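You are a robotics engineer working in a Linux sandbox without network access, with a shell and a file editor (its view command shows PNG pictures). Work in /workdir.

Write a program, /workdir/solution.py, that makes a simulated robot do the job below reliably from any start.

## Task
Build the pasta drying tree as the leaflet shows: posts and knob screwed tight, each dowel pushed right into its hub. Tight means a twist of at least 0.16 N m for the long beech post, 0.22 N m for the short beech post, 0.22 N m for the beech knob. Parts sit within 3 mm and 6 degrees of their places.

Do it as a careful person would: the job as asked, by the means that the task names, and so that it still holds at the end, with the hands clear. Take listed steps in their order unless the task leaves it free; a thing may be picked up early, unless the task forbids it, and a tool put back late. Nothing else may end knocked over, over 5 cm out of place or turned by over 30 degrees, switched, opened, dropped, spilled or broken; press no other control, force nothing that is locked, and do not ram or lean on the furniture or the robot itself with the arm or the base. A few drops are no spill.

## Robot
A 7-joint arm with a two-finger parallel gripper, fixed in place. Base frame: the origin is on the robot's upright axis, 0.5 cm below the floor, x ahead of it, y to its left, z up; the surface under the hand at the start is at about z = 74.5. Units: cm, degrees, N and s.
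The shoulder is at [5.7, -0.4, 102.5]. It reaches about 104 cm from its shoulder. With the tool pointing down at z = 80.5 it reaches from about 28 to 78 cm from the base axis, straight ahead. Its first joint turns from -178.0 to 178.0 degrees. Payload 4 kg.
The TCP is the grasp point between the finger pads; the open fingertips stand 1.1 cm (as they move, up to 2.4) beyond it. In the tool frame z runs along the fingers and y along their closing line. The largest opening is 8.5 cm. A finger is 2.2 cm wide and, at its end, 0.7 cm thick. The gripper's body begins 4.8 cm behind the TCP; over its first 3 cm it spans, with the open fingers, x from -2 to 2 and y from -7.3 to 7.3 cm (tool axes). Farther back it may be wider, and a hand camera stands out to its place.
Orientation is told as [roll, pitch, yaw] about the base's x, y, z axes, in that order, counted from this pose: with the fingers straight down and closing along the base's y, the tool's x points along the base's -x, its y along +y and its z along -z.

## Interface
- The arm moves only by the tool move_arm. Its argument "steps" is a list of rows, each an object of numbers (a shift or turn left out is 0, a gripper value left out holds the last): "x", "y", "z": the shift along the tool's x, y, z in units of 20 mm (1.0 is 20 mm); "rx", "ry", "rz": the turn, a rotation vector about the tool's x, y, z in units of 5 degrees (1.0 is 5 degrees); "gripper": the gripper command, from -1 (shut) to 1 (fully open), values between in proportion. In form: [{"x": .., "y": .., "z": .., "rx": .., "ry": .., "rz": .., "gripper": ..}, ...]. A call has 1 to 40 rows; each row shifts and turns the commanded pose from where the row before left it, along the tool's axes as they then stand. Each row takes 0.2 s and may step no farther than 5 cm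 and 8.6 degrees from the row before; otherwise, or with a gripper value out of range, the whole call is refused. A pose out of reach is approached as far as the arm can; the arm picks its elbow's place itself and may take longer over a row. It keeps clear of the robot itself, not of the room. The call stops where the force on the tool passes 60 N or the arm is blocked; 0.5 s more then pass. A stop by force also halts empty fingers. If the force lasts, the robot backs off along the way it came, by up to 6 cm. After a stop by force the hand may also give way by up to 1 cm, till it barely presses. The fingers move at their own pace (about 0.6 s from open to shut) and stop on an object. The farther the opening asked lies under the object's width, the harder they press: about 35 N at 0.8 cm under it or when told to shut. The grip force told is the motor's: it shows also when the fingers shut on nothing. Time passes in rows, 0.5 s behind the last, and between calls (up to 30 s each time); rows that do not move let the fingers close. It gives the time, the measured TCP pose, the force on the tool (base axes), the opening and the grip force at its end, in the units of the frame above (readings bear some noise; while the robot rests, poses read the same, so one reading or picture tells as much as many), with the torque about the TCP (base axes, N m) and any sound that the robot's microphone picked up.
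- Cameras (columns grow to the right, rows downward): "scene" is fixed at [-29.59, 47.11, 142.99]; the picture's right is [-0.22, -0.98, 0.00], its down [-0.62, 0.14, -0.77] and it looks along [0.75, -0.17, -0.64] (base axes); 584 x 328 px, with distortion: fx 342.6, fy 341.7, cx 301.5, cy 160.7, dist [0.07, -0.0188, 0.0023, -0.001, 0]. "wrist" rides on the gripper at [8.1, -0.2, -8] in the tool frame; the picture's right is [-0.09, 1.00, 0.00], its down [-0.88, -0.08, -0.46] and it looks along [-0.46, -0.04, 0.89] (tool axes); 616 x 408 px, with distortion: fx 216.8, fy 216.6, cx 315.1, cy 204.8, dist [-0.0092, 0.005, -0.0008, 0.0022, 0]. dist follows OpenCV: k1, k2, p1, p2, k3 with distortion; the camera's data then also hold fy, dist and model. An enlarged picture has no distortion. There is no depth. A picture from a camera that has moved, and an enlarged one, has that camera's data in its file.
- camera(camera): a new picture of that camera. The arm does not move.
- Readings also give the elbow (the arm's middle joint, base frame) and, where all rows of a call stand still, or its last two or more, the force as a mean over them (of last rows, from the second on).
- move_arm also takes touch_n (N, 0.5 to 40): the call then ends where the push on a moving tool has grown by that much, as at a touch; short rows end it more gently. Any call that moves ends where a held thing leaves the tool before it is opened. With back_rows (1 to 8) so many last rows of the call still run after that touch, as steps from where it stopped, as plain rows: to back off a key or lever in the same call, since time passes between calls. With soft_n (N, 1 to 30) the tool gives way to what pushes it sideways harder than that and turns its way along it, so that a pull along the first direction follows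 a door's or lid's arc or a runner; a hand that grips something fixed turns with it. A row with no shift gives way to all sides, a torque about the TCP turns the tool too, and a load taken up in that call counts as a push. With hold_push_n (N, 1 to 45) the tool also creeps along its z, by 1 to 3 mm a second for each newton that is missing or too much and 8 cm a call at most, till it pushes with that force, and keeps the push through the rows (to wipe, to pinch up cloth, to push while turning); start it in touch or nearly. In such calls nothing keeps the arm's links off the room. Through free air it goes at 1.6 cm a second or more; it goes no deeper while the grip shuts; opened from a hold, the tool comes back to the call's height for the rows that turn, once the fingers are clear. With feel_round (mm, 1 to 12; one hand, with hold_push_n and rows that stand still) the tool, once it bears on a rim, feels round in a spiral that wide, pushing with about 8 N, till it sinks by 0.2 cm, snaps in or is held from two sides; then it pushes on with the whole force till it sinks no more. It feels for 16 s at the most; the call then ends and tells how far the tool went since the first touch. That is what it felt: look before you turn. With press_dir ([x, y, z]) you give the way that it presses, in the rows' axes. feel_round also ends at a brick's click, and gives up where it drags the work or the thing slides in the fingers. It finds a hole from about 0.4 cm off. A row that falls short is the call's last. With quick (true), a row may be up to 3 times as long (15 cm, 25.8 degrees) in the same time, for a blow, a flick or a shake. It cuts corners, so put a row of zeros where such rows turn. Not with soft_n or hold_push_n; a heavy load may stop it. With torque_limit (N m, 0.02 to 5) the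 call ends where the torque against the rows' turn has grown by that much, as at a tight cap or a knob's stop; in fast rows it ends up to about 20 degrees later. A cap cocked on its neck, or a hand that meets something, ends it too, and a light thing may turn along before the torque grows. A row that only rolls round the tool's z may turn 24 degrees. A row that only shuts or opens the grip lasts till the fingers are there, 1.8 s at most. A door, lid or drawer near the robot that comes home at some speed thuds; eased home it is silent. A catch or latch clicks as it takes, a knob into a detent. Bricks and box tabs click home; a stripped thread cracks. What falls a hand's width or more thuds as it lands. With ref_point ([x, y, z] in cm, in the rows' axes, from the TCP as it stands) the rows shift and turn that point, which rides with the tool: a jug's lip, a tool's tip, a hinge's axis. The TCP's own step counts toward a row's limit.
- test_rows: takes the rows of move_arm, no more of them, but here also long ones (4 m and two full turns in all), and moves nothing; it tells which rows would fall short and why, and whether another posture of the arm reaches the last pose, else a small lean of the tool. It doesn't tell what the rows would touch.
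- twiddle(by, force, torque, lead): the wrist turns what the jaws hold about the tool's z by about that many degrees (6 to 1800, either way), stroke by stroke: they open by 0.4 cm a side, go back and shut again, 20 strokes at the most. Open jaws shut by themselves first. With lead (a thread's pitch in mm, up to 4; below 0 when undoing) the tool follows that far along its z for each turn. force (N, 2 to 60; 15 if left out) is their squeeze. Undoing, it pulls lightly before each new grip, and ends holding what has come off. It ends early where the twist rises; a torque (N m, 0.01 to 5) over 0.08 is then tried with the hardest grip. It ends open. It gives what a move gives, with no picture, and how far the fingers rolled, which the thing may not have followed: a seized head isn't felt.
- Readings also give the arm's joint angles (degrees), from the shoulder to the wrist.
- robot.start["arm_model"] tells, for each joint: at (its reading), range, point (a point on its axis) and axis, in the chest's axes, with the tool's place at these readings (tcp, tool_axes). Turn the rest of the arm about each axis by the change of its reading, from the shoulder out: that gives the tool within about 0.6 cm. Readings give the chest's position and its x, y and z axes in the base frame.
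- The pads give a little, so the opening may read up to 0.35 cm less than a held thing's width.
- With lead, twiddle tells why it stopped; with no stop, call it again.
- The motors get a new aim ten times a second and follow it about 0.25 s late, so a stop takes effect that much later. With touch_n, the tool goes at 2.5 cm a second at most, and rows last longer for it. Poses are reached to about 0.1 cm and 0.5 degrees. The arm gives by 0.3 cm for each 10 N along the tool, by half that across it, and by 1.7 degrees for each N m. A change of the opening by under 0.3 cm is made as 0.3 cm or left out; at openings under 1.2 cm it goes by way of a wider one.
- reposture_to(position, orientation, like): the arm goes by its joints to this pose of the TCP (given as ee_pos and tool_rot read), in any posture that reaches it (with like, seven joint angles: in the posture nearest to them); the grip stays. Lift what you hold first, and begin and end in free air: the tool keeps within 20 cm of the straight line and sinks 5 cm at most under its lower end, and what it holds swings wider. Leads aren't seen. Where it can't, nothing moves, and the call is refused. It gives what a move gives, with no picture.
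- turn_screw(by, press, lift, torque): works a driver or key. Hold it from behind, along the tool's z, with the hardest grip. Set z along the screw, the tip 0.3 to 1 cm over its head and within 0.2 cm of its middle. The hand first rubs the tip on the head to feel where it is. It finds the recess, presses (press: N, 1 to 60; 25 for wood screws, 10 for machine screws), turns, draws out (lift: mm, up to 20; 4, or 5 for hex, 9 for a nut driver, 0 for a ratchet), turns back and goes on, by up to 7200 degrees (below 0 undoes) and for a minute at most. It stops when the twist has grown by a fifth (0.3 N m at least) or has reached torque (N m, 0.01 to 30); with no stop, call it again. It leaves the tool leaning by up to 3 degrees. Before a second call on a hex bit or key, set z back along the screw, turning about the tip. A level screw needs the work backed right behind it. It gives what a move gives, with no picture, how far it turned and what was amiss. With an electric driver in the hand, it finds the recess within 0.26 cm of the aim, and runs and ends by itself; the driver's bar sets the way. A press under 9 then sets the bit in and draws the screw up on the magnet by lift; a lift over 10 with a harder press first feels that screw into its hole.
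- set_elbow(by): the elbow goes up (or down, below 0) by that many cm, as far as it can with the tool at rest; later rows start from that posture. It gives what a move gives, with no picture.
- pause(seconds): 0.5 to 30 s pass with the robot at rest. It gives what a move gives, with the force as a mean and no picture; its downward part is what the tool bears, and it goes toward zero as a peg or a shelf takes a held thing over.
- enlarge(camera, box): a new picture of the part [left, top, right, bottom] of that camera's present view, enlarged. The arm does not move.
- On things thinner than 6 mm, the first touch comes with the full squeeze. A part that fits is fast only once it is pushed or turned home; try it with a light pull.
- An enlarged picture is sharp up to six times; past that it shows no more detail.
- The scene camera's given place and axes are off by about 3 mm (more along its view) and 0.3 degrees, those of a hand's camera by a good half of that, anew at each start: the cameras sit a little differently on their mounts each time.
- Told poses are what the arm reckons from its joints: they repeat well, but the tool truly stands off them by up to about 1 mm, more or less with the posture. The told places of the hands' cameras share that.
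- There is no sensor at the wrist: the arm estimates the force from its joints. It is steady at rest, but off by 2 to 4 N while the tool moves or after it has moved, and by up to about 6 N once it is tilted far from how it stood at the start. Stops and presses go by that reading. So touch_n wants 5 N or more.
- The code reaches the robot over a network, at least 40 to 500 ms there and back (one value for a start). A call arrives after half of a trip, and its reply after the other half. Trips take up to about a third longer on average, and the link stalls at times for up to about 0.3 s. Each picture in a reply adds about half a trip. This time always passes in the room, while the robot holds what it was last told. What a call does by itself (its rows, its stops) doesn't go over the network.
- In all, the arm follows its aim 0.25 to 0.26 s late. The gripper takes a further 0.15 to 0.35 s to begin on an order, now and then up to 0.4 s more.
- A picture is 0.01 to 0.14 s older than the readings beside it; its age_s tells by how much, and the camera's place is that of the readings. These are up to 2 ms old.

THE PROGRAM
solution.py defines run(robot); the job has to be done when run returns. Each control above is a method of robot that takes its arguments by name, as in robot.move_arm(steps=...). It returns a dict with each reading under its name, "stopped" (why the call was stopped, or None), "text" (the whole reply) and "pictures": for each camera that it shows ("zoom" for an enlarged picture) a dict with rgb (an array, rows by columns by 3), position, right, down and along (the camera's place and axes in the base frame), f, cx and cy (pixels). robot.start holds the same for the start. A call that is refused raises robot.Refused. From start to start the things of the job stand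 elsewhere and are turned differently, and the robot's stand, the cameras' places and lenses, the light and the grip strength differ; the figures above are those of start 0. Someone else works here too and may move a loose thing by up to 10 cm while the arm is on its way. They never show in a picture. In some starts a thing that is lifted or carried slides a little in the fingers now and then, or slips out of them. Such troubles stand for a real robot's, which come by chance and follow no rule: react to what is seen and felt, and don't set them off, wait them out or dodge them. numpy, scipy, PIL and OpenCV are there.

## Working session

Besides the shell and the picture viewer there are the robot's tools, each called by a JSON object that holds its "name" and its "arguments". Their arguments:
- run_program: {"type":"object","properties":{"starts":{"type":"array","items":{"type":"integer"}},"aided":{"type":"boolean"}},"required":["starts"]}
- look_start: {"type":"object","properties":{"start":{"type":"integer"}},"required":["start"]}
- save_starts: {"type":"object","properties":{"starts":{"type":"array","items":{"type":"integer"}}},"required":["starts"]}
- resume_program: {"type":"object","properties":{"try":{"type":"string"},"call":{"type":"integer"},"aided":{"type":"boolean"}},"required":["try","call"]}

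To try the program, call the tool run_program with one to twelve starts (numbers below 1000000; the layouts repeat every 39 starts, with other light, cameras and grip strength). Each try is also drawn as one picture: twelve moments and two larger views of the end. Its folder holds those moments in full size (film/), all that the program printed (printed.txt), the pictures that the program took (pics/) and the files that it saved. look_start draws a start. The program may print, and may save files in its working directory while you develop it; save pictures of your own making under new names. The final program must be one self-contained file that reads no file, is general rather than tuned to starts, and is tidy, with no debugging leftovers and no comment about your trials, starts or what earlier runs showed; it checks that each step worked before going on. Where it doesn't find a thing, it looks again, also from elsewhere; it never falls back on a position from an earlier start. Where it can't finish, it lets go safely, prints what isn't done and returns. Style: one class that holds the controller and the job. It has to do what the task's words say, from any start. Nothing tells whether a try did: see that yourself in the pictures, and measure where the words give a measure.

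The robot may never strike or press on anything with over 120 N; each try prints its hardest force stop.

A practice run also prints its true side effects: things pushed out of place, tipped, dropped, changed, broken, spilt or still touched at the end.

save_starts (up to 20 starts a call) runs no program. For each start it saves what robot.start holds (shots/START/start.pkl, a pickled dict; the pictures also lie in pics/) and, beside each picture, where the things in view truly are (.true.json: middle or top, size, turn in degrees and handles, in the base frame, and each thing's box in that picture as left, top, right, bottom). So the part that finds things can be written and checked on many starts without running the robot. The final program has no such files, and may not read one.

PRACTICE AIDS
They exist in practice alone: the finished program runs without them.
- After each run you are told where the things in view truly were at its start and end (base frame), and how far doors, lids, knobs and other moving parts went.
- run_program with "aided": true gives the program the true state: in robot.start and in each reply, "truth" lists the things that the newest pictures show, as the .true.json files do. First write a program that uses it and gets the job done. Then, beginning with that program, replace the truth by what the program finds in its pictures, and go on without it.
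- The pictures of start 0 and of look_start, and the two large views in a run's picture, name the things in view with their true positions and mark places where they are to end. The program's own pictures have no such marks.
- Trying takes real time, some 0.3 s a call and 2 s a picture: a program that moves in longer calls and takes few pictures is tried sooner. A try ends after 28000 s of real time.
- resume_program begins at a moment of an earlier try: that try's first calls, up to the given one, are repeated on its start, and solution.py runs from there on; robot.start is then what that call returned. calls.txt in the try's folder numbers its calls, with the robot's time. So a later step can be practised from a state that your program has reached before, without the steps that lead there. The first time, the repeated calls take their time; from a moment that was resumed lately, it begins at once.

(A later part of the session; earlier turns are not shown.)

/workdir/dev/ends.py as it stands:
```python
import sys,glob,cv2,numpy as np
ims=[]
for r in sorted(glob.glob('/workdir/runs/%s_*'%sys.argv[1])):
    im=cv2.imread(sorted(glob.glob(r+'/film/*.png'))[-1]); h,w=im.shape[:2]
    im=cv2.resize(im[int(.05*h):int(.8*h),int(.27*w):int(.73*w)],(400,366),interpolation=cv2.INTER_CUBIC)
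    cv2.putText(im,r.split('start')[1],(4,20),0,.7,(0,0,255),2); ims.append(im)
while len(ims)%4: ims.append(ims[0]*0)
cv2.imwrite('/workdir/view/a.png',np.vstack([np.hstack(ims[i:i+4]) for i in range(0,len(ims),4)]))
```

{"name": "run_program", "arguments": {"starts": [5469,6010,6051,6091,6133,6174,6217,6261,6303,6346,6390,6433]}}

```text
start 5469: the program ran to its end; ended at 1752 s after 721 calls; force stops 0; side effects: none; picture: runs/072_start5469/film.png
truly, at the start (base frame, cm): marble base middle [48.2, 32.7, 75.2], turned -126.0 degrees; green hub middle [42.3, 11.6, 75.0], turned 175.0 degrees; short dowel middle [23.1, 67.7, 75.5], turned -77.0 degrees; short dowel middle [23.7, 64.7, 75.5], turned -77.0 degrees; short dowel middle [24.4, 61.6, 75.5], turned -77.0 degrees; short dowel middle [25.1, 58.6, 75.5], turned -77.0 degrees; short dowel middle [25.8, 55.5, 75.5], turned -77.0 degrees; red hub middle [30.8, 28.7, 75.0], turned 75.0 degrees; long dowel middle [68.8, 14.5, 75.5], turned -48.0 degrees; long dowel middle [70.9, 12.2, 75.5], turned -48.0 degrees; long dowel middle [73.0, 9.8, 75.5], turned -48.0 degrees; long dowel middle [75.1, 7.5, 75.5], turned -48.0 degrees; long dowel middle [77.2, 5.2, 75.5], turned -48.0 degrees; long dowel middle [79.3, 2.9, 75.5], turned -48.0 degrees; long beech post middle [34.3, 47.7, 75.3], turned -144.0 degrees; short beech post middle [67.1, 40.8, 75.3], turned -29.0 degrees
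truly, at the end (base frame, cm): marble base middle [44.4, 26.6, 75.2], turned -139.0 degrees; green hub middle [44.5, 26.6, 89.4], turned -173.0 degrees; short dowel middle [41.5, 32.7, 89.4], turned -155.0 degrees; short dowel middle [50.4, 23.4, 89.4], turned -119.0 degrees; short dowel middle [43.2, 20.0, 89.3], turned 169.0 degrees; short dowel middle [37.7, 25.8, 89.3], turned 97.0 degrees; short dowel middle [49.4, 31.2, 89.3], turned -48.0 degrees; red hub middle [44.4, 26.6, 99.4], turned 63.0 degrees; long dowel middle [48.6, 34.8, 99.4], turned -27.0 degrees; long dowel middle [40.2, 18.4, 99.4], turned 153.0 degrees; long dowel middle [53.6, 27.1, 99.4], turned -86.0 degrees; long dowel middle [35.2, 26.2, 99.4], turned 92.0 degrees; long dowel middle [39.4, 34.3, 99.4], turned 33.0 degrees; long dowel middle [49.3, 18.8, 99.4], turned -148.0 degrees; long beech post middle [44.4, 26.6, 83.7], turned 6.0 degrees; short beech post middle [44.4, 26.6, 96.3], turned -159.0 degrees
The tree is built.

start 6010: the program ran to its end; ended at 1750 s after 715 calls; force stops 0; side effects: none; picture: runs/072_start6010/film.png
truly, at the start (base frame, cm): marble base middle [51.9, 53.5, 75.7], turned -175.0 degrees; green hub middle [43.1, 26.5, 75.4], turned -40.0 degrees; short dowel middle [13.9, 57.0, 76.0], turned -8.0 degrees; short dowel middle [16.9, 56.6, 76.0], turned -8.0 degrees; short dowel middle [19.9, 56.1, 76.0], turned -8.0 degrees; short dowel middle [22.9, 55.7, 76.0], turned -8.0 degrees; short dowel middle [25.9, 55.3, 76.0], turned -8.0 degrees; red hub middle [30.2, 36.5, 75.4], turned 135.0 degrees; long dowel middle [67.7, 27.3, 76.0], turned -63.0 degrees; long dowel middle [69.1, 24.6, 76.0], turned -63.0 degrees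; long dowel middle [70.5, 21.9, 76.0], turned -63.0 degrees; long dowel middle [71.9, 19.2, 76.0], turned -63.0 degrees; long dowel middle [73.3, 16.4, 76.0], turned -63.0 degrees; long dowel middle [74.5, 13.9, 76.0], turned -63.0 degrees; long beech post middle [37.3, 73.4, 75.8], turned 98.0 degrees; short beech post middle [65.0, 45.2, 75.7], turned 78.0 degrees
truly, at the end (base frame, cm): marble base middle [43.0, 31.0, 75.7], turned 179.0 degrees; green hub middle [43.0, 31.0, 89.4], turned -34.0 degrees; short dowel middle [48.4, 27.2, 89.3], turned -125.0 degrees; short dowel middle [40.9, 37.1, 89.2], turned 18.0 degrees; short dowel middle [36.5, 30.8, 89.3], turned 91.0 degrees; short dowel middle [41.2, 24.6, 89.3], turned 164.0 degrees; short dowel middle [48.1, 35.0, 89.3], turned -51.0 degrees; red hub middle [43.0, 31.0, 99.1], turned 67.0 degrees; long dowel middle [46.4, 39.2, 99.1], turned -23.0 degrees; long dowel middle [39.5, 22.7, 99.1], turned 157.0 degrees; long dowel middle [51.8, 32.1, 99.2], turned -82.0 degrees; long dowel middle [34.1, 29.8, 99.2], turned 98.0 degrees; long dowel middle [37.6, 38.1, 99.1], turned 38.0 degrees; long dowel middle [48.3, 23.8, 99.1], turned -143.0 degrees; long beech post middle [43.0, 31.0, 83.9], turned 108.0 degrees; short beech post middle [43.0, 31.0, 96.0], turned 116.0 degrees
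The tree is built.

start 6051: the program ran to its end; ended at 1813 s after 680 calls; force stops 0; side effects: none; picture: runs/072_start6051/film.png
truly, at the start (base frame, cm): marble base middle [60.8, -17.1, 76.7], turned 84.0 degrees; green hub middle [40.6, 0.5, 76.4], turned -100.0 degrees; short dowel middle [60.9, 27.7, 77.0], turned -50.0 degrees; short dowel middle [63.0, 25.2, 77.0], turned -50.0 degrees; short dowel middle [65.1, 22.7, 77.0], turned -50.0 degrees; short dowel middle [67.3, 20.0, 77.0], turned -50.0 degrees; short dowel middle [69.3, 17.7, 77.0], turned -50.0 degrees; red hub middle [44.3, -17.5, 76.4], turned 82.0 degrees; long dowel middle [39.3, -41.7, 76.9], turned -59.0 degrees; long dowel middle [41.0, -44.5, 76.9], turned -59.0 degrees; long dowel middle [42.7, -47.3, 76.9], turned -59.0 degrees; long dowel middle [44.3, -50.1, 76.9], turned -59.0 degrees; long dowel middle [45.9, -52.7, 76.9], turned -59.0 degrees; long dowel middle [47.7, -55.6, 76.9], turned -59.0 degrees; long beech post middle [53.6, 3.1, 76.7], turned -10.0 degrees; short beech post middle [69.1, -29.6, 76.7], turned -8.0 degrees
truly, at the end (base frame, cm): marble base middle [50.4, -15.8, 76.7], turned 17.0 degrees; green hub middle [50.4, -15.7, 91.3], turned 177.0 degrees; short dowel middle [56.3, -11.9, 91.3], turned -57.0 degrees; short dowel middle [47.9, -22.3, 91.3], turned 159.0 degrees; short dowel middle [43.4, -15.4, 91.3], turned 87.0 degrees; short dowel middle [48.6, -9.0, 91.3], turned 15.0 degrees; short dowel middle [55.8, -20.2, 91.3], turned 50.0 degrees; red hub middle [50.4, -15.7, 101.8], turned 24.0 degrees; long dowel middle [58.0, -21.5, 101.7], turned -127.0 degrees; long dowel middle [42.8, -10.0, 101.7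], turned 53.0 degrees; long dowel middle [59.2, -12.0, 101.7], turned -67.0 degrees; long dowel middle [41.6, -19.4, 101.7], turned 112.0 degrees; long dowel middle [49.2, -25.2, 101.7], turned 173.0 degrees; long dowel middle [51.6, -6.3, 101.7], turned 173.0 degrees; long beech post middle [50.4, -15.8, 85.5], turned -106.0 degrees; short beech post middle [50.4, -15.8, 98.5], turned 7.0 degrees
The tree is built.

start 6091: the program ran to its end; ended at 1745 s after 724 calls; force stops 0; side effects: none; picture: runs/072_start6091/film.png
truly, at the start (base frame, cm): marble base middle [47.6, 1.4, 74.9], turned -100.0 degrees; green hub middle [41.4, -16.7, 74.6], turned 63.0 degrees; short dowel middle [46.4, 33.9, 75.2], turned -66.0 degrees; short dowel middle [47.7, 31.1, 75.2], turned -66.0 degrees; short dowel middle [49.0, 28.2, 75.2], turned -66.0 degrees; short dowel middle [50.3, 25.4, 75.2], turned -66.0 degrees; short dowel middle [51.6, 22.6, 75.2], turned -66.0 degrees; red hub middle [44.4, 13.9, 74.6], turned 110.0 degrees; long dowel middle [61.7, -29.3, 75.2], turned -60.0 degrees; long dowel middle [63.3, -32.0, 75.2], turned -60.0 degrees; long dowel middle [64.8, -34.8, 75.2], turned -60.0 degrees; long dowel middle [66.4, -37.5, 75.2], turned -60.0 degrees; long dowel middle [67.9, -40.2, 75.2], turned -60.0 degrees; long dowel middle [69.5, -42.9, 75.2], turned -60.0 degrees; long beech post middle [50.1, -16.9, 75.0], turned -132.0 degrees; short beech post middle [66.2, -2.9, 74.9], turned -52.0 degrees
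truly, at the end (base frame, cm): marble base middle [49.5, -1.9, 74.9], turned -149.0 degrees; green hub middle [49.6, -1.9, 88.9], turned 45.0 degrees; short dowel middle [54.4, 2.8, 89.0], turned -46.0 degrees; short dowel middle [48.4, -8.5, 89.0], turned 169.0 degrees; short dowel middle [42.9, -3.0, 88.9], turned 100.0 degrees; short dowel middle [46.6, 4.2, 88.9], turned 27.0 degrees; short dowel middle [55.6, -5.0, 89.0], turned -118.0 degrees; red hub middle [49.5, -1.9, 99.0], turned 35.0 degrees; long dowel middle [57.9, -5.8, 98.9], turned -115.0 degrees; long dowel middle [41.3, 2.1, 99.0], turned 64.0 degrees; long dowel middle [57.1, 3.3, 98.9], turned -56.0 degrees; long dowel middle [42.0, -7.0, 98.9], turned 124.0 degrees; long dowel middle [50.2, -11.0, 98.9], turned -176.0 degrees; long dowel middle [48.7, 7.2, 99.0], turned 6.0 degrees; long beech post middle [49.5, -1.9, 83.3], turned -76.0 degrees; short beech post middle [49.5, -1.9, 95.8], turned -72.0 degrees
Trouble: the green hub is not where it was.
The tree is built.

start 6133: the program ran to its end; ended at 1793 s after 661 calls; force stops 0; side effects: none; picture: runs/072_start6133/film.png
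truly, at the start (base frame, cm): marble base middle [47.8, 25.2, 75.7], turned -70.0 degrees; green hub middle [31.8, 16.9, 75.4], turned -140.0 degrees; short dowel middle [33.7, 62.6, 76.0], turned -23.0 degrees; short dowel middle [36.6, 61.3, 76.0], turned -23.0 degrees; short dowel middle [39.4, 60.2, 76.0], turned -23.0 degrees; short dowel middle [42.6, 58.8, 76.0], turned -23.0 degrees; short dowel middle [45.6, 57.6, 76.0], turned -23.0 degrees; red hub middle [33.6, 39.5, 75.4], turned 76.0 degrees; long dowel middle [63.6, 4.7, 76.0], turned -57.0 degrees; long dowel middle [65.2, 2.2, 76.0], turned -57.0 degrees; long dowel middle [67.1, -0.7, 76.0], turned -57.0 degrees; long dowel middle [68.9, -3.4, 76.0], turned -57.0 degrees; long dowel middle [70.7, -6.0, 76.0], turned -57.0 degrees; long dowel middle [72.5, -8.7, 76.0], turned -57.0 degrees; long beech post middle [60.8, 19.2, 75.8], turned -114.0 degrees; short beech post middle [53.1, 52.0, 75.8], turned -142.0 degrees
truly, at the end (base frame, cm): marble base middle [42.5, 28.7, 75.7], turned -137.0 degrees; green hub middle [42.6, 28.8, 90.3], turned 164.0 degrees; short dowel middle [42.4, 35.8, 90.3], turned -179.0 degrees; short dowel middle [46.8, 23.3, 90.3], turned 37.0 degrees; short dowel middle [38.6, 23.1, 90.3], turned -35.0 degrees; short dowel middle [35.9, 30.7, 90.3], turned -106.0 degrees; short dowel middle [49.1, 31.2, 90.3], turned 110.0 degrees; red hub middle [42.5, 28.8, 100.7], turned -39.0 degrees; long dowel middle [33.6, 25.4, 100.7], turned 111.0 degrees; long dowel middle [51.4, 32.2, 100.7], turned -69.0 degrees; long dowel middle [44.1, 38.2, 100.7], turned -9.0 degrees; long dowel middle [40.9, 19.4, 100.6], turned 170.0 degrees; long dowel middle [49.8, 22.7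, 100.6], turned -130.0 degrees; long dowel middle [35.1, 34.7, 100.8], turned 52.0 degrees; long beech post middle [42.5, 28.7, 84.5], turned 133.0 degrees; short beech post middle [42.5, 28.7, 97.4], turned -100.0 degrees
The tree is built.

start 6174: the program ran to its end; ended at 1652 s after 648 calls; force stops 0; side effects: none; picture: runs/072_start6174/film.png
truly, at the start (base frame, cm): marble base middle [51.5, 36.5, 75.0], turned -44.0 degrees; green hub middle [54.6, 9.8, 74.7], turned 8.0 degrees; short dowel middle [24.9, 55.4, 75.3], turned -64.0 degrees; short dowel middle [26.3, 52.5, 75.3], turned -64.0 degrees; short dowel middle [27.7, 49.6, 75.3], turned -64.0 degrees; short dowel middle [29.1, 46.7, 75.3], turned -64.0 degrees; short dowel middle [30.5, 43.8, 75.3], turned -64.0 degrees; red hub middle [40.6, 13.3, 74.7], turned 140.0 degrees; long dowel middle [75.0, 17.2, 75.3], turned -78.0 degrees; long dowel middle [75.7, 13.9, 75.3], turned -78.0 degrees; long dowel middle [76.3, 10.9, 75.3], turned -78.0 degrees; long dowel middle [77.0, 7.5, 75.3], turned -78.0 degrees; long dowel middle [77.7, 4.4, 75.3], turned -78.0 degrees; long dowel middle [78.4, 1.2, 75.3], turned -78.0 degrees; long beech post middle [41.6, 54.1, 75.1], turned 158.0 degrees; short beech post middle [48.4, 19.6, 75.0], turned 164.0 degrees
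truly, at the end (base frame, cm): marble base middle [45.7, 26.5, 75.0], turned -56.0 degrees; green hub middle [45.8, 26.5, 89.5], turned 23.0 degrees; short dowel middle [50.4, 21.2, 89.5], turned -139.0 degrees; short dowel middle [45.2, 33.4, 89.5], turned 5.0 degrees; short dowel middle [39.0, 27.9, 89.5], turned 78.0 degrees; short dowel middle [42.2, 20.5, 89.5], turned 149.0 degrees; short dowel middle [52.2, 29.2, 89.5], turned -67.0 degrees; red hub middle [45.8, 26.5, 99.9], turned 127.0 degrees; long dowel middle [55.2, 27.7, 99.9], turned -82.0 degrees; long dowel middle [36.4, 25.2, 100.0], turned 98.0 degrees; long dowel middle [49.5, 35.2, 99.9], turned -23.0 degrees; long dowel middle [42.1, 17.7, 100.0], turned 157.0 degrees; long dowel middle [51.5, 18.9, 99.9], turned -143.0 degrees; long dowel middle [40.1, 34.0, 99.9], turned 37.0 degrees; long beech post middle [45.7, 26.5, 83.7], turned -118.0 degrees; short beech post middle [45.7, 26.5, 96.6], turned -115.0 degrees
The tree is built.

start 6217: the program ran to its end; ended at 1721 s after 694 calls; force stops 0; side effects: none; picture: runs/072_start6217/film.png
truly, at the start (base frame, cm): marble base middle [47.4, 37.0, 75.1], turned -38.0 degrees; green hub middle [30.2, 45.4, 74.8], turned 59.0 degrees; short dowel middle [19.0, 67.2, 75.4], turned -51.0 degrees; short dowel middle [21.1, 64.6, 75.4], turned -51.0 degrees; short dowel middle [23.1, 62.1, 75.4], turned -51.0 degrees; short dowel middle [25.0, 59.7, 75.4], turned -51.0 degrees; short dowel middle [27.2, 57.0, 75.4], turned -51.0 degrees; red hub middle [44.0, 16.7, 74.8], turned 126.0 degrees; long dowel middle [64.0, 17.9, 75.4], turned -63.0 degrees; long dowel middle [65.4, 15.2, 75.4], turned -63.0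 degrees; long dowel middle [67.0, 12.1, 75.4], turned -63.0 degrees; long dowel middle [68.4, 9.2, 75.4], turned -63.0 degrees; long dowel middle [69.9, 6.3, 75.4], turned -63.0 degrees; long dowel middle [71.4, 3.4, 75.4], turned -63.0 degrees; long beech post middle [41.1, 54.4, 75.2], turned -178.0 degrees; short beech post middle [65.2, 34.9, 75.1], turned 129.0 degrees
truly, at the end (base frame, cm): marble base middle [41.7, 32.2, 75.1], turned -34.0 degrees; green hub middle [41.7, 32.2, 89.8], turned 39.0 degrees; short dowel middle [47.6, 28.3, 89.8], turned 56.0 degrees; short dowel middle [39.2, 38.8, 89.8], turned 21.0 degrees; short dowel middle [34.7, 31.8, 89.8], turned 94.0 degrees; short dowel middle [39.9, 25.4, 89.8], turned 165.0 degrees; short dowel middle [47.2, 36.6, 89.8], turned -51.0 degrees; red hub middle [41.7, 32.2, 100.3], turned 124.0 degrees; long dowel middle [45.9, 40.8, 100.3], turned -26.0 degrees; long dowel middle [37.3, 23.6, 100.2], turned 153.0 degrees; long dowel middle [51.3, 32.8, 100.3], turned -86.0 degrees; long dowel middle [32.1, 31.5, 100.3], turned 94.0 degrees; long dowel middle [36.4, 40.2, 100.3], turned 33.0 degrees; long dowel middle [47.0, 24.2, 100.3], turned -146.0 degrees; long beech post middle [41.7, 32.2, 83.9], turned -90.0 degrees; short beech post middle [41.7, 32.2, 97.0], turned 40.0 degrees
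The tree is built.

start 6261: the program ran to its end; ended at 1793 s after 669 calls; force stops 0; side effects: none; picture: runs/072_start6261/film.png
truly, at the start (base frame, cm): marble base middle [57.4, 0.2, 75.4], turned -110.0 degrees; green hub middle [48.7, -17.4, 75.1], turned 113.0 degrees; short dowel middle [50.5, 37.1, 75.7], turned -102.0 degrees; short dowel middle [49.8, 34.0, 75.7], turned -102.0 degrees; short dowel middle [49.2, 31.1, 75.7], turned -102.0 degrees; short dowel middle [48.5, 27.8, 75.7], turned -102.0 degrees; short dowel middle [47.8, 24.7, 75.7], turned -102.0 degrees; red hub middle [35.0, 5.2, 75.1], turned -100.0 degrees; long dowel middle [43.0, -30.4, 75.7], turned -100.0 degrees; long dowel middle [42.5, -33.5, 75.7], turned -100.0 degrees; long dowel middle [42.0, -36.6, 75.7], turned -100.0 degrees; long dowel middle [41.4, -39.5, 75.7], turned -100.0 degrees; long dowel middle [40.9, -42.9, 75.7], turned -100.0 degrees; long dowel middle [40.4, -45.8, 75.7], turned -100.0 degrees; long beech post middle [58.7, 18.8, 75.5], turned 67.0 degrees; short beech post middle [64.4, -24.9, 75.5], turned -32.0 degrees
truly, at the end (base frame, cm): marble base middle [53.0, -0.8, 75.4], turned -147.0 degrees; green hub middle [53.0, -0.8, 89.6], turned 99.0 degrees; short dowel middle [49.8, -6.9, 89.7], turned 152.0 degrees; short dowel middle [59.1, 2.2, 89.7], turned -65.0 degrees; short dowel middle [52.0, 6.0, 89.6], turned 8.0 degrees; short dowel middle [46.2, 0.3, 89.6], turned 81.0 degrees; short dowel middle [57.7, -5.7, 89.6], turned -136.0 degrees; red hub middle [53.0, -0.8, 99.8], turned -147.0 degrees; long dowel middle [61.3, -5.0, 99.7], turned -117.0 degrees; long dowel middle [44.7, 3.3, 99.8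], turned 64.0 degrees; long dowel middle [60.7, 4.3, 99.8], turned -57.0 degrees; long dowel middle [45.2, -5.9, 99.8], turned 123.0 degrees; long dowel middle [53.5, -10.1, 99.8], turned -177.0 degrees; long dowel middle [52.3, 8.4, 99.9], turned 5.0 degrees; long beech post middle [53.0, -0.8, 84.0], turned 178.0 degrees; short beech post middle [53.0, -0.8, 96.6], turned 6.0 degrees
The tree is built.

start 6303: the program ran to its end; ended at 1612 s after 656 calls; force stops 0; side effects: none; picture: runs/072_start6303/film.png
truly, at the start (base frame, cm): marble base middle [53.1, 39.6, 76.4], turned -67.0 degrees; green hub middle [30.0, 26.7, 76.1], turned -44.0 degrees; short dowel middle [14.2, 60.5, 76.7], turned -57.0 degrees; short dowel middle [15.9, 57.8, 76.7], turned -57.0 degrees; short dowel middle [17.7, 55.1, 76.7], turned -57.0 degrees; short dowel middle [19.5, 52.4, 76.7], turned -57.0 degrees; short dowel middle [21.2, 49.7, 76.7], turned -57.0 degrees; red hub middle [55.3, 20.1, 76.1], turned -24.0 degrees; long dowel middle [58.5, 10.3, 76.7], turned -37.0 degrees; long dowel middle [61.2, 8.2, 76.7], turned -37.0 degrees; long dowel middle [63.7, 6.4, 76.7], turned -37.0 degrees; long dowel middle [66.4, 4.3, 76.7], turned -37.0 degrees; long dowel middle [68.8, 2.5, 76.7], turned -37.0 degrees; long dowel middle [71.4, 0.6, 76.7], turned -37.0 degrees; long beech post middle [38.9, 50.5, 76.5], turned -114.0 degrees; short beech post middle [64.6, 24.3, 76.4], turned -45.0 degrees
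truly, at the end (base frame, cm): marble base middle [44.0, 30.0, 76.4], turned -104.0 degrees; green hub middle [44.0, 30.0, 90.9], turned -96.0 degrees; short dowel middle [40.5, 36.0, 91.0], turned 31.0 degrees; short dowel middle [50.4, 27.1, 90.9], turned -114.0 degrees; short dowel middle [43.2, 23.1, 90.9], turned 173.0 degrees; short dowel middle [37.2, 28.5, 90.9], turned 102.0 degrees; short dowel middle [48.7, 35.1, 91.0], turned -43.0 degrees; red hub middle [44.0, 30.0, 101.4], turned -41.0 degrees; long dowel middle [53.0, 33.0, 101.2], turned -71.0 degrees; long dowel middle [35.0, 27.0, 101.3], turned 108.0 degrees; long dowel middle [45.8, 39.3, 101.4], turned -11.0 degrees; long dowel middle [42.2, 20.6, 101.4], turned 169.0 degrees; long dowel middle [51.1, 23.7, 101.3], turned -132.0 degrees; long dowel middle [36.8, 36.2, 101.4], turned 49.0 degrees; long beech post middle [44.0, 30.0, 85.1], turned 150.0 degrees; short beech post middle [44.0, 30.0, 98.1], turned 136.0 degrees
Trouble: the base is not where it was.
The tree is built.

start 6346: the program ran to its end; ended at 1904 s after 684 calls; force stops 0; side effects: none; picture: runs/072_start6346/film.png
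truly, at the start (base frame, cm): marble base middle [39.0, 41.9, 76.1], turned -146.0 degrees; green hub middle [21.4, 33.5, 75.8], turned 141.0 degrees; short dowel middle [3.0, 67.1, 76.4], turned -44.0 degrees; short dowel middle [5.2, 64.9, 76.4], turned -44.0 degrees; short dowel middle [7.8, 62.5, 76.4], turned -44.0 degrees; short dowel middle [10.0, 60.3, 76.4], turned -44.0 degrees; short dowel middle [12.4, 58.0, 76.4], turned -44.0 degrees; red hub middle [45.2, 20.6, 75.8], turned -58.0 degrees; long dowel middle [59.5, 22.4, 76.4], turned -78.0 degrees; long dowel middle [60.2, 19.0, 76.4], turned -78.0 degrees; long dowel middle [60.9, 15.8, 76.4], turned -78.0 degrees; long dowel middle [61.6, 12.6, 76.4], turned -78.0 degrees; long dowel middle [62.4, 9.3, 76.4], turned -78.0 degrees; long dowel middle [63.1, 6.1, 76.4], turned -78.0 degrees; long beech post middle [22.8, 55.7, 76.1], turned -79.0 degrees; short beech post middle [51.7, 31.0, 76.1], turned -1.0 degrees
truly, at the end (base frame, cm): marble base middle [35.3, 37.7, 76.1], turned 163.0 degrees; green hub middle [35.3, 37.7, 90.9], turned 105.0 degrees; short dowel middle [33.5, 44.6, 90.9], turned -165.0 degrees; short dowel middle [40.8, 33.2, 90.9], turned -130.0 degrees; short dowel middle [32.6, 31.1, 90.9], turned 158.0 degrees; short dowel middle [28.2, 38.2, 90.9], turned 86.0 degrees; short dowel middle [41.3, 41.5, 90.9], turned -58.0 degrees; red hub middle [35.2, 37.7, 101.5], turned -91.0 degrees; long dowel middle [43.7, 42.4, 101.4], turned -61.0 degrees; long dowel middle [26.8, 32.9, 101.4], turned 119.0 degrees; long dowel middle [35.4, 47.4, 101.4], turned -1.0 degrees; long dowel middle [35.1, 28.0, 101.5], turned 179.0 degrees; long dowel middle [43.6, 32.7, 101.4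], turned -121.0 degrees; long dowel middle [26.8, 42.5, 101.5], turned 60.0 degrees; long beech post middle [35.3, 37.7, 85.0], turned 12.0 degrees; short beech post middle [35.3, 37.7, 98.2], turned -26.0 degrees
Trouble: the green hub slipped out of the fingers.
The tree is built.

start 6390: the program ran to its end; ended at 1759 s after 691 calls; force stops 0; side effects: none; picture: runs/072_start6390/film.png
truly, at the start (base frame, cm): marble base middle [43.0, -8.7, 74.7], turned 91.0 degrees; green hub middle [51.5, -19.7, 74.4], turned 64.0 degrees; short dowel middle [40.6, 38.2, 75.0], turned -59.0 degrees; short dowel middle [42.2, 35.5, 75.0], turned -59.0 degrees; short dowel middle [43.9, 32.9, 75.0], turned -59.0 degrees; short dowel middle [45.5, 30.2, 75.0], turned -59.0 degrees; short dowel middle [47.1, 27.5, 75.0], turned -59.0 degrees; red hub middle [33.0, -24.2, 74.4], turned 84.0 degrees; long dowel middle [50.0, -34.4, 75.0], turned -56.0 degrees; long dowel middle [51.7, -37.0, 75.0], turned -56.0 degrees; long dowel middle [53.4, -39.6, 75.0], turned -56.0 degrees; long dowel middle [55.2, -42.2, 75.0], turned -56.0 degrees; long dowel middle [56.9, -44.8, 75.0], turned -56.0 degrees; long dowel middle [58.6, -47.4, 75.0], turned -56.0 degrees; long beech post middle [61.1, 18.2, 74.8], turned -119.0 degrees; short beech post middle [60.3, -4.3, 74.7], turned -102.0 degrees
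truly, at the end (base frame, cm): marble base middle [46.3, -6.1, 74.7], turned 55.0 degrees; green hub middle [46.2, -6.1, 88.7], turned 52.0 degrees; short dowel middle [50.4, -0.7, 88.8], turned -38.0 degrees; short dowel middle [45.9, -12.8, 88.8], turned 177.0 degrees; short dowel middle [39.7, -7.8, 88.8], turned 104.0 degrees; short dowel middle [42.6, -0.4, 88.7], turned 33.0 degrees; short dowel middle [52.6, -8.4, 88.7], turned -111.0 degrees; red hub middle [46.2, -6.0, 98.8], turned 85.0 degrees; long dowel middle [47.0, 3.1, 98.8], turned -5.0 degrees; long dowel middle [53.8, -11.3, 98.8], turned -125.0 degrees; long dowel middle [38.7, -0.8, 98.7], turned 55.0 degrees; long dowel middle [54.6, -2.2, 98.8], turned -66.0 degrees; long dowel middle [37.9, -9.9, 98.8], turned 114.0 degrees; long dowel middle [45.4, -15.2, 98.7], turned 175.0 degrees; long beech post middle [46.3, -6.1, 83.1], turned -132.0 degrees; short beech post middle [46.3, -6.1, 95.6], turned -164.0 degrees
Trouble: the long dowel looks wrong from close by.
The tree is built.

start 6433: the program ran to its end; ended at 1919 s after 766 calls; force stops 0; side effects: none; picture: runs/072_start6433/film.png
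truly, at the start (base frame, cm): marble base middle [48.7, 34.7, 76.5], turned -33.0 degrees; green hub middle [42.2, 12.4, 76.2], turned 142.0 degrees; short dowel middle [30.4, 65.5, 76.7], turned -37.0 degrees; short dowel middle [32.8, 63.7, 76.7], turned -37.0 degrees; short dowel middle [35.2, 61.8, 76.7], turned -37.0 degrees; short dowel middle [37.6, 60.0, 76.7], turned -37.0 degrees; short dowel middle [40.1, 58.1, 76.7], turned -37.0 degrees; red hub middle [25.2, 42.4, 76.2], turned -174.0 degrees; long dowel middle [70.9, 13.2, 76.7], turned -13.0 degrees; long dowel middle [73.8, 12.5, 76.7], turned -13.0 degrees; long dowel middle [76.8, 11.8, 76.7], turned -13.0 degrees; long dowel middle [79.7, 11.1, 76.7], turned -13.0 degrees; long dowel middle [82.7, 10.4, 76.7], turned -13.0 degrees; long dowel middle [85.7, 9.7, 76.7], turned -13.0 degrees; long beech post middle [43.6, 51.4, 76.5], turned 55.0 degrees; short beech post middle [65.1, 23.5, 76.5], turned 151.0 degrees
truly, at the end (base frame, cm): marble base middle [43.0, 30.8, 76.5], turned -127.0 degrees; green hub middle [43.0, 30.8, 90.2], turned 80.0 degrees; short dowel middle [44.2, 37.3, 90.2], turned 169.0 degrees; short dowel middle [45.8, 24.9, 90.2], turned 25.0 degrees; short dowel middle [38.3, 26.3, 90.1], turned -46.0 degrees; short dowel middle [37.2, 33.9, 90.1], turned 63.0 degrees; short dowel middle [49.5, 31.7, 90.1], turned -82.0 degrees; red hub middle [43.0, 30.8, 99.9], turned 78.0 degrees; long dowel middle [34.5, 28.1, 99.9], turned 108.0 degrees; long dowel middle [51.5, 33.6, 99.9], turned -72.0 degrees; long dowel middle [41.0, 22.1, 99.9], turned 167.0 degrees; long dowel middle [44.9, 39.6, 99.9], turned -13.0 degrees; long dowel middle [49.5, 24.8, 99.9],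 turned -133.0 degrees; long dowel middle [36.4, 36.9, 100.0], turned 47.0 degrees; long beech post middle [43.0, 30.8, 84.7], turned 44.0 degrees; short beech post middle [43.0, 30.8, 96.9], turned 23.0 degrees
The tree is built.
```

```bash
cd /workdir && cmp dev/main_072.py solution.py && echo same && python dev/ends.py 072; cat dev/chk.py
```

```text
same
# chk.py RUN < lines "start  green xyz  5 short xyz  red xyz  6 long xyz"; also tiles the last frames
import sys,json,glob,numpy as np,cv2
def scale(l):
    for f in glob.glob('/workdir/shots/%d/**/*.true.json'%l,recursive=True):
        d=json.load(open(f)); d=d if isinstance(d,list) else next(v for v in d.values() if isinstance(v,list) and v and isinstance(v[0],dict))
        for t in d:
            if 'base' in t['name']: return t['size'][0]/17
for l in sys.stdin:
    v=np.array(l.replace(',',' ').split(),float); s=int(v[0]); p=v[1:].reshape(13,3); S=scale(s%39); o=[]
    for hub,ds,r in((p[0],p[1:6],6.89),(p[6],p[7:],9.39)):
        gap=np.linalg.norm((ds-hub)[:,:2],axis=1)-r*S; dz=ds[:,2]-hub[2]
        o.append('gap %.2f..%.2f dz %.1f..%.1f worst %.2f'%(gap.min(),gap.max(),dz.min(),dz.max(),np.hypot(gap,dz).max()))
    print(s,'S %.3f'%S,'hubs %+.2f |'%(p[6,2]-p[0,2]-10.3*S),' | '.join(o))
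```

```bash
cd /workdir && cat > /tmp/l072.txt <<'EOF'
5469 44.5,26.6,89.4 41.5,32.7,89.4 50.4,23.4,89.4 43.2,20.0,89.3 37.7,25.8,89.3 49.4,31.2,89.3 44.4,26.6,99.4 48.6,34.8,99.4 40.2,18.4,99.4 53.6,27.1,99.4 35.2,26.2,99.4 39.4,34.3,99.4 49.3,18.8,99.4
6010 43.0,31.0,89.4 48.4,27.2,89.3 40.9,37.1,89.2 36.5,30.8,89.3 41.2,24.6,89.3 48.1,35.0,89.3 43.0,31.0,99.1 46.4,39.2,99.1 39.5,22.7,99.1 51.8,32.1,99.2 34.1,29.8,99.2 37.6,38.1,99.1 48.3,23.8,99.1
6051 50.4,-15.7,91.3 56.3,-11.9,91.3 47.9,-22.3,91.3 43.4,-15.4,91.3 48.6,-9.0,91.3 55.8,-20.2,91.3 50.4,-15.7,101.8 58.0,-21.5,101.7 42.8,-10.0,101.7 59.2,-12.0,101.7 41.6,-19.4,101.7 49.2,-25.2,101.7 51.6,-6.3,101.7
6091 49.6,-1.9,88.9 54.4,2.8,89.0 48.4,-8.5,89.0 42.9,-3.0,88.9 46.6,4.2,88.9 55.6,-5.0,89.0 49.5,-1.9,99.0 57.9,-5.8,98.9 41.3,2.1,99.0 57.1,3.3,98.9 42.0,-7.0,98.9 50.2,-11.0,98.9 48.7,7.2,99.0
6133 42.6,28.8,90.3 42.4,35.8,90.3 46.8,23.3,90.3 38.6,23.1,90.3 35.9,30.7,90.3 49.1,31.2,90.3 42.5,28.8,100.7 33.6,25.4,100.7 51.4,32.2,100.7 44.1,38.2,100.7 40.9,19.4,100.6 49.8,22.7,100.6 35.1,34.7,100.8
6174 45.8,26.5,89.5 50.4,21.2,89.5 45.2,33.4,89.5 39.0,27.9,89.5 42.2,20.5,89.5 52.2,29.2,89.5 45.8,26.5,99.9 55.2,27.7,99.9 36.4,25.2,100.0 49.5,35.2,99.9 42.1,17.7,100.0 51.5,18.9,99.9 40.1,34.0,99.9
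6217 41.7,32.2,89.8 47.6,28.3,89.8 39.2,38.8,89.8 34.7,31.8,89.8 39.9,25.4,89.8 47.2,36.6,89.8 41.7,32.2,100.3 45.9,40.8,100.3 37.3,23.6,100.2 51.3,32.8,100.3 32.1,31.5,100.3 36.4,40.2,100.3 47.0,24.2,100.3
6261 53.0,-0.8,89.6 49.8,-6.9,89.7 59.1,2.2,89.7 52.0,6.0,89.6 46.2,0.3,89.6 57.7,-5.7,89.6 53.0,-0.8,99.8 61.3,-5.0,99.7 44.7,3.3,99.8 60.7,4.3,99.8 45.2,-5.9,99.8 53.5,-10.1,99.8 52.3,8.4,99.9
6303 44.0,30.0,90.9 40.5,36.0,91.0 50.4,27.1,90.9 43.2,23.1,90.9 37.2,28.5,90.9 48.7,35.1,91.0 44.0,30.0,101.4 53.0,33.0,101.2 35.0,27.0,101.3 45.8,39.3,101.4 42.2,20.6,101.4 51.1,23.7,101.3 36.8,36.2,101.4
6346 35.3,37.7,90.9 33.5,44.6,90.9 40.8,33.2,90.9 32.6,31.1,90.9 28.2,38.2,90.9 41.3,41.5,90.9 35.2,37.7,101.5 43.7,42.4,101.4 26.8,32.9,101.4 35.4,47.4,101.4 35.1,28.0,101.5 43.6,32.7,101.4 26.8,42.5,101.5
6390 46.2,-6.1,88.7 50.4,-0.7,88.8 45.9,-12.8,88.8 39.7,-7.8,88.8 42.6,-0.4,88.7 52.6,-8.4,88.7 46.2,-6.0,98.8 47.0,3.1,98.8 53.8,-11.3,98.8 38.7,-0.8,98.7 54.6,-2.2,98.8 37.9,-9.9,98.8 45.4,-15.2,98.7
6433 43.0,30.8,90.2 44.2,37.3,90.2 45.8,24.9,90.2 38.3,26.3,90.1 37.2,33.9,90.1 49.5,31.7,90.1 43.0,30.8,99.9 34.5,28.1,99.9 51.5,33.6,99.9 41.0,22.1,99.9 44.9,39.6,99.9 49.5,24.8,99.9 36.4,36.9,100.0
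EOF
python dev/chk.py < /tmp/l072.txt; grep -nE "open\(|truth|imwrite|np\.save|pickle|import " solution.py
```

```text
5469 S 0.976 hubs -0.06 | gap -0.02..0.12 dz -0.1..0.0 worst 0.16 | gap 0.01..0.04 dz 0.0..0.0 worst 0.04
6010 S 0.947 hubs -0.05 | gap -0.07..0.12 dz -0.2..-0.1 worst 0.21 | gap -0.02..0.11 dz 0.0..0.1 worst 0.13
6051 S 1.018 hubs +0.02 | gap -0.07..0.05 dz 0.0..0.0 worst 0.07 | gap -0.08..0.02 dz -0.1..-0.1 worst 0.13
6091 S 0.976 hubs +0.04 | gap -0.02..0.07 dz 0.0..0.1 worst 0.10 | gap -0.10..0.09 dz -0.1..0.0 worst 0.14
6133 S 1.012 hubs -0.02 | gap -0.05..0.03 dz 0.0..0.0 worst 0.05 | gap -0.04..0.03 dz -0.1..0.1 worst 0.11
6174 S 1.012 hubs -0.02 | gap -0.05..0.05 dz 0.0..0.0 worst 0.05 | gap -0.08..0.05 dz 0.0..0.1 worst 0.11
6217 S 1.024 hubs -0.04 | gap -0.04..0.02 dz 0.0..0.0 worst 0.04 | gap -0.04..0.05 dz -0.1..0.0 worst 0.11
6261 S 0.988 hubs +0.02 | gap -0.02..0.08 dz 0.0..0.1 worst 0.13 | gap -0.05..0.04 dz -0.1..0.1 worst 0.11
6303 S 1.012 hubs +0.08 | gap -0.04..0.06 dz 0.0..0.1 worst 0.11 | gap -0.03..0.07 dz -0.2..0.0 worst 0.20
6346 S 1.029 hubs -0.00 | gap 0.01..0.04 dz 0.0..0.0 worst 0.04 | gap 0.01..0.11 dz -0.1..0.0 worst 0.15
6390 S 0.976 hubs +0.04 | gap -0.02..0.11 dz 0.0..0.1 worst 0.15 | gap -0.04..0.10 dz -0.1..0.0 worst 0.12
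6433 S 0.947 hubs -0.05 | gap -0.02..0.08 dz -0.1..0.0 worst 0.11 | gap -0.05..0.11 dz 0.0..0.1 worst 0.14
7:from contextlib import suppress
8:from types import SimpleNamespace as Record
10:import cv2
11:import numpy as np
12:from numpy.linalg import inv, norm
13:from scipy import ndimage
14:from scipy.spatial.transform import Rotation
```

View /workdir/view/a.png

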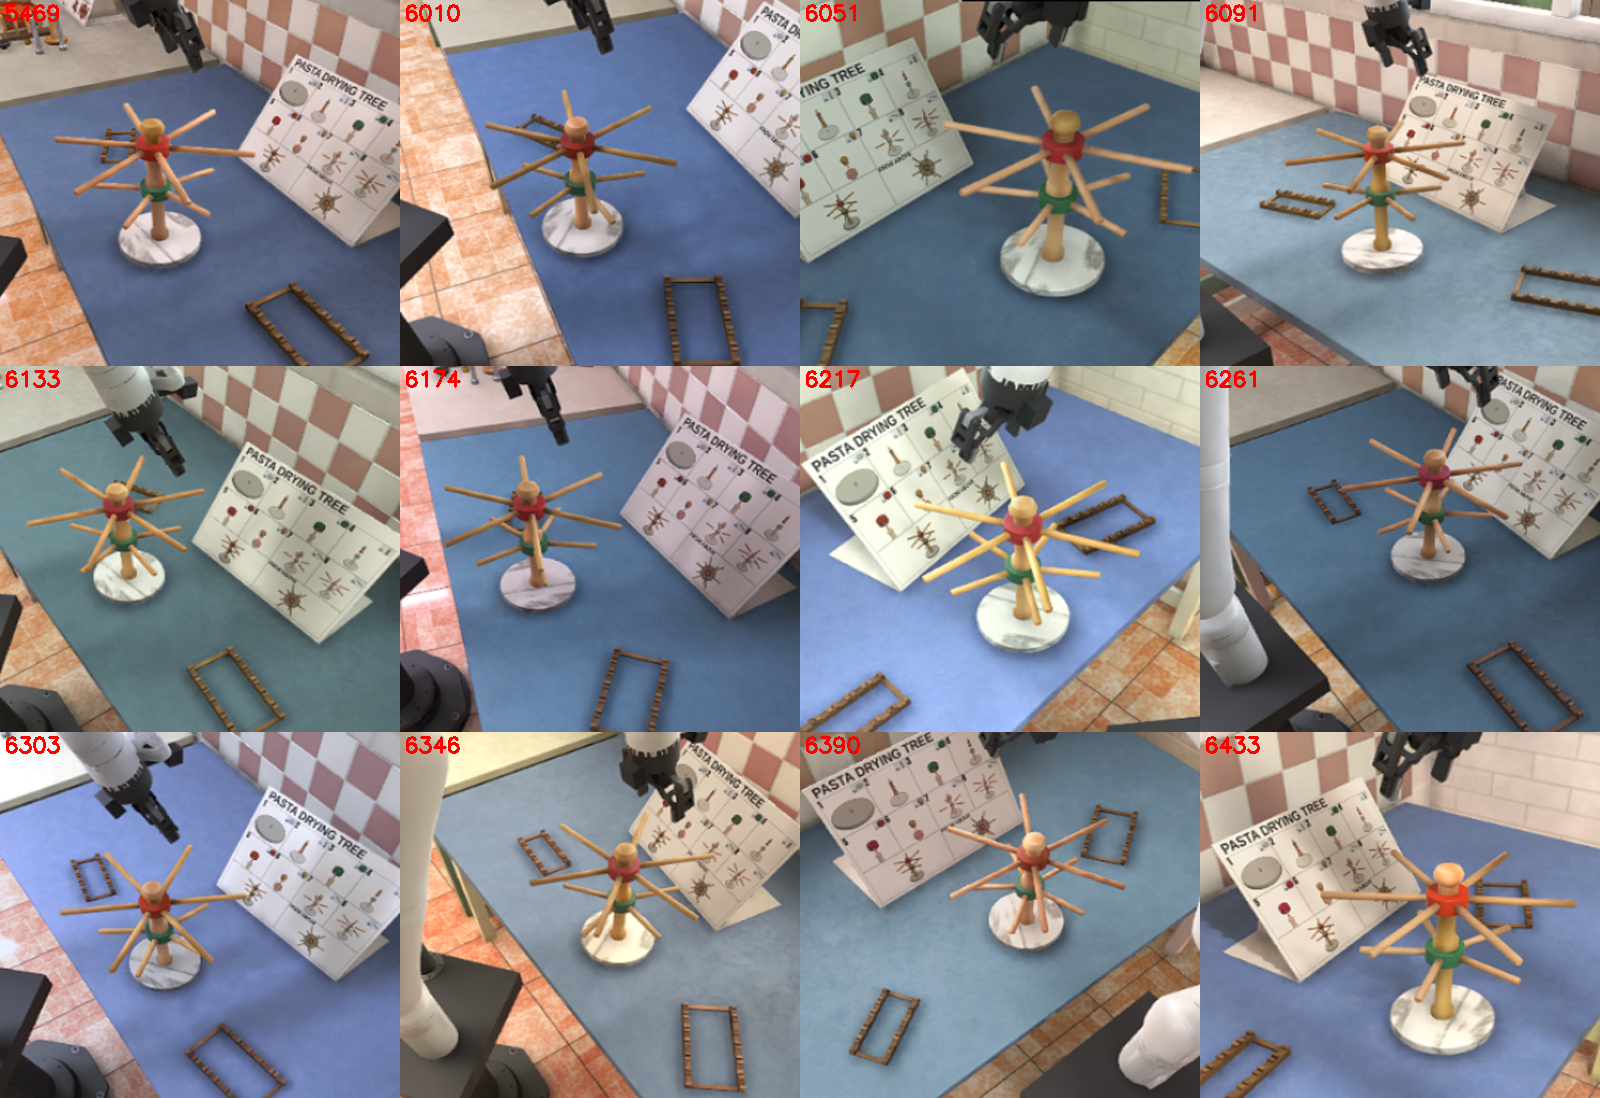

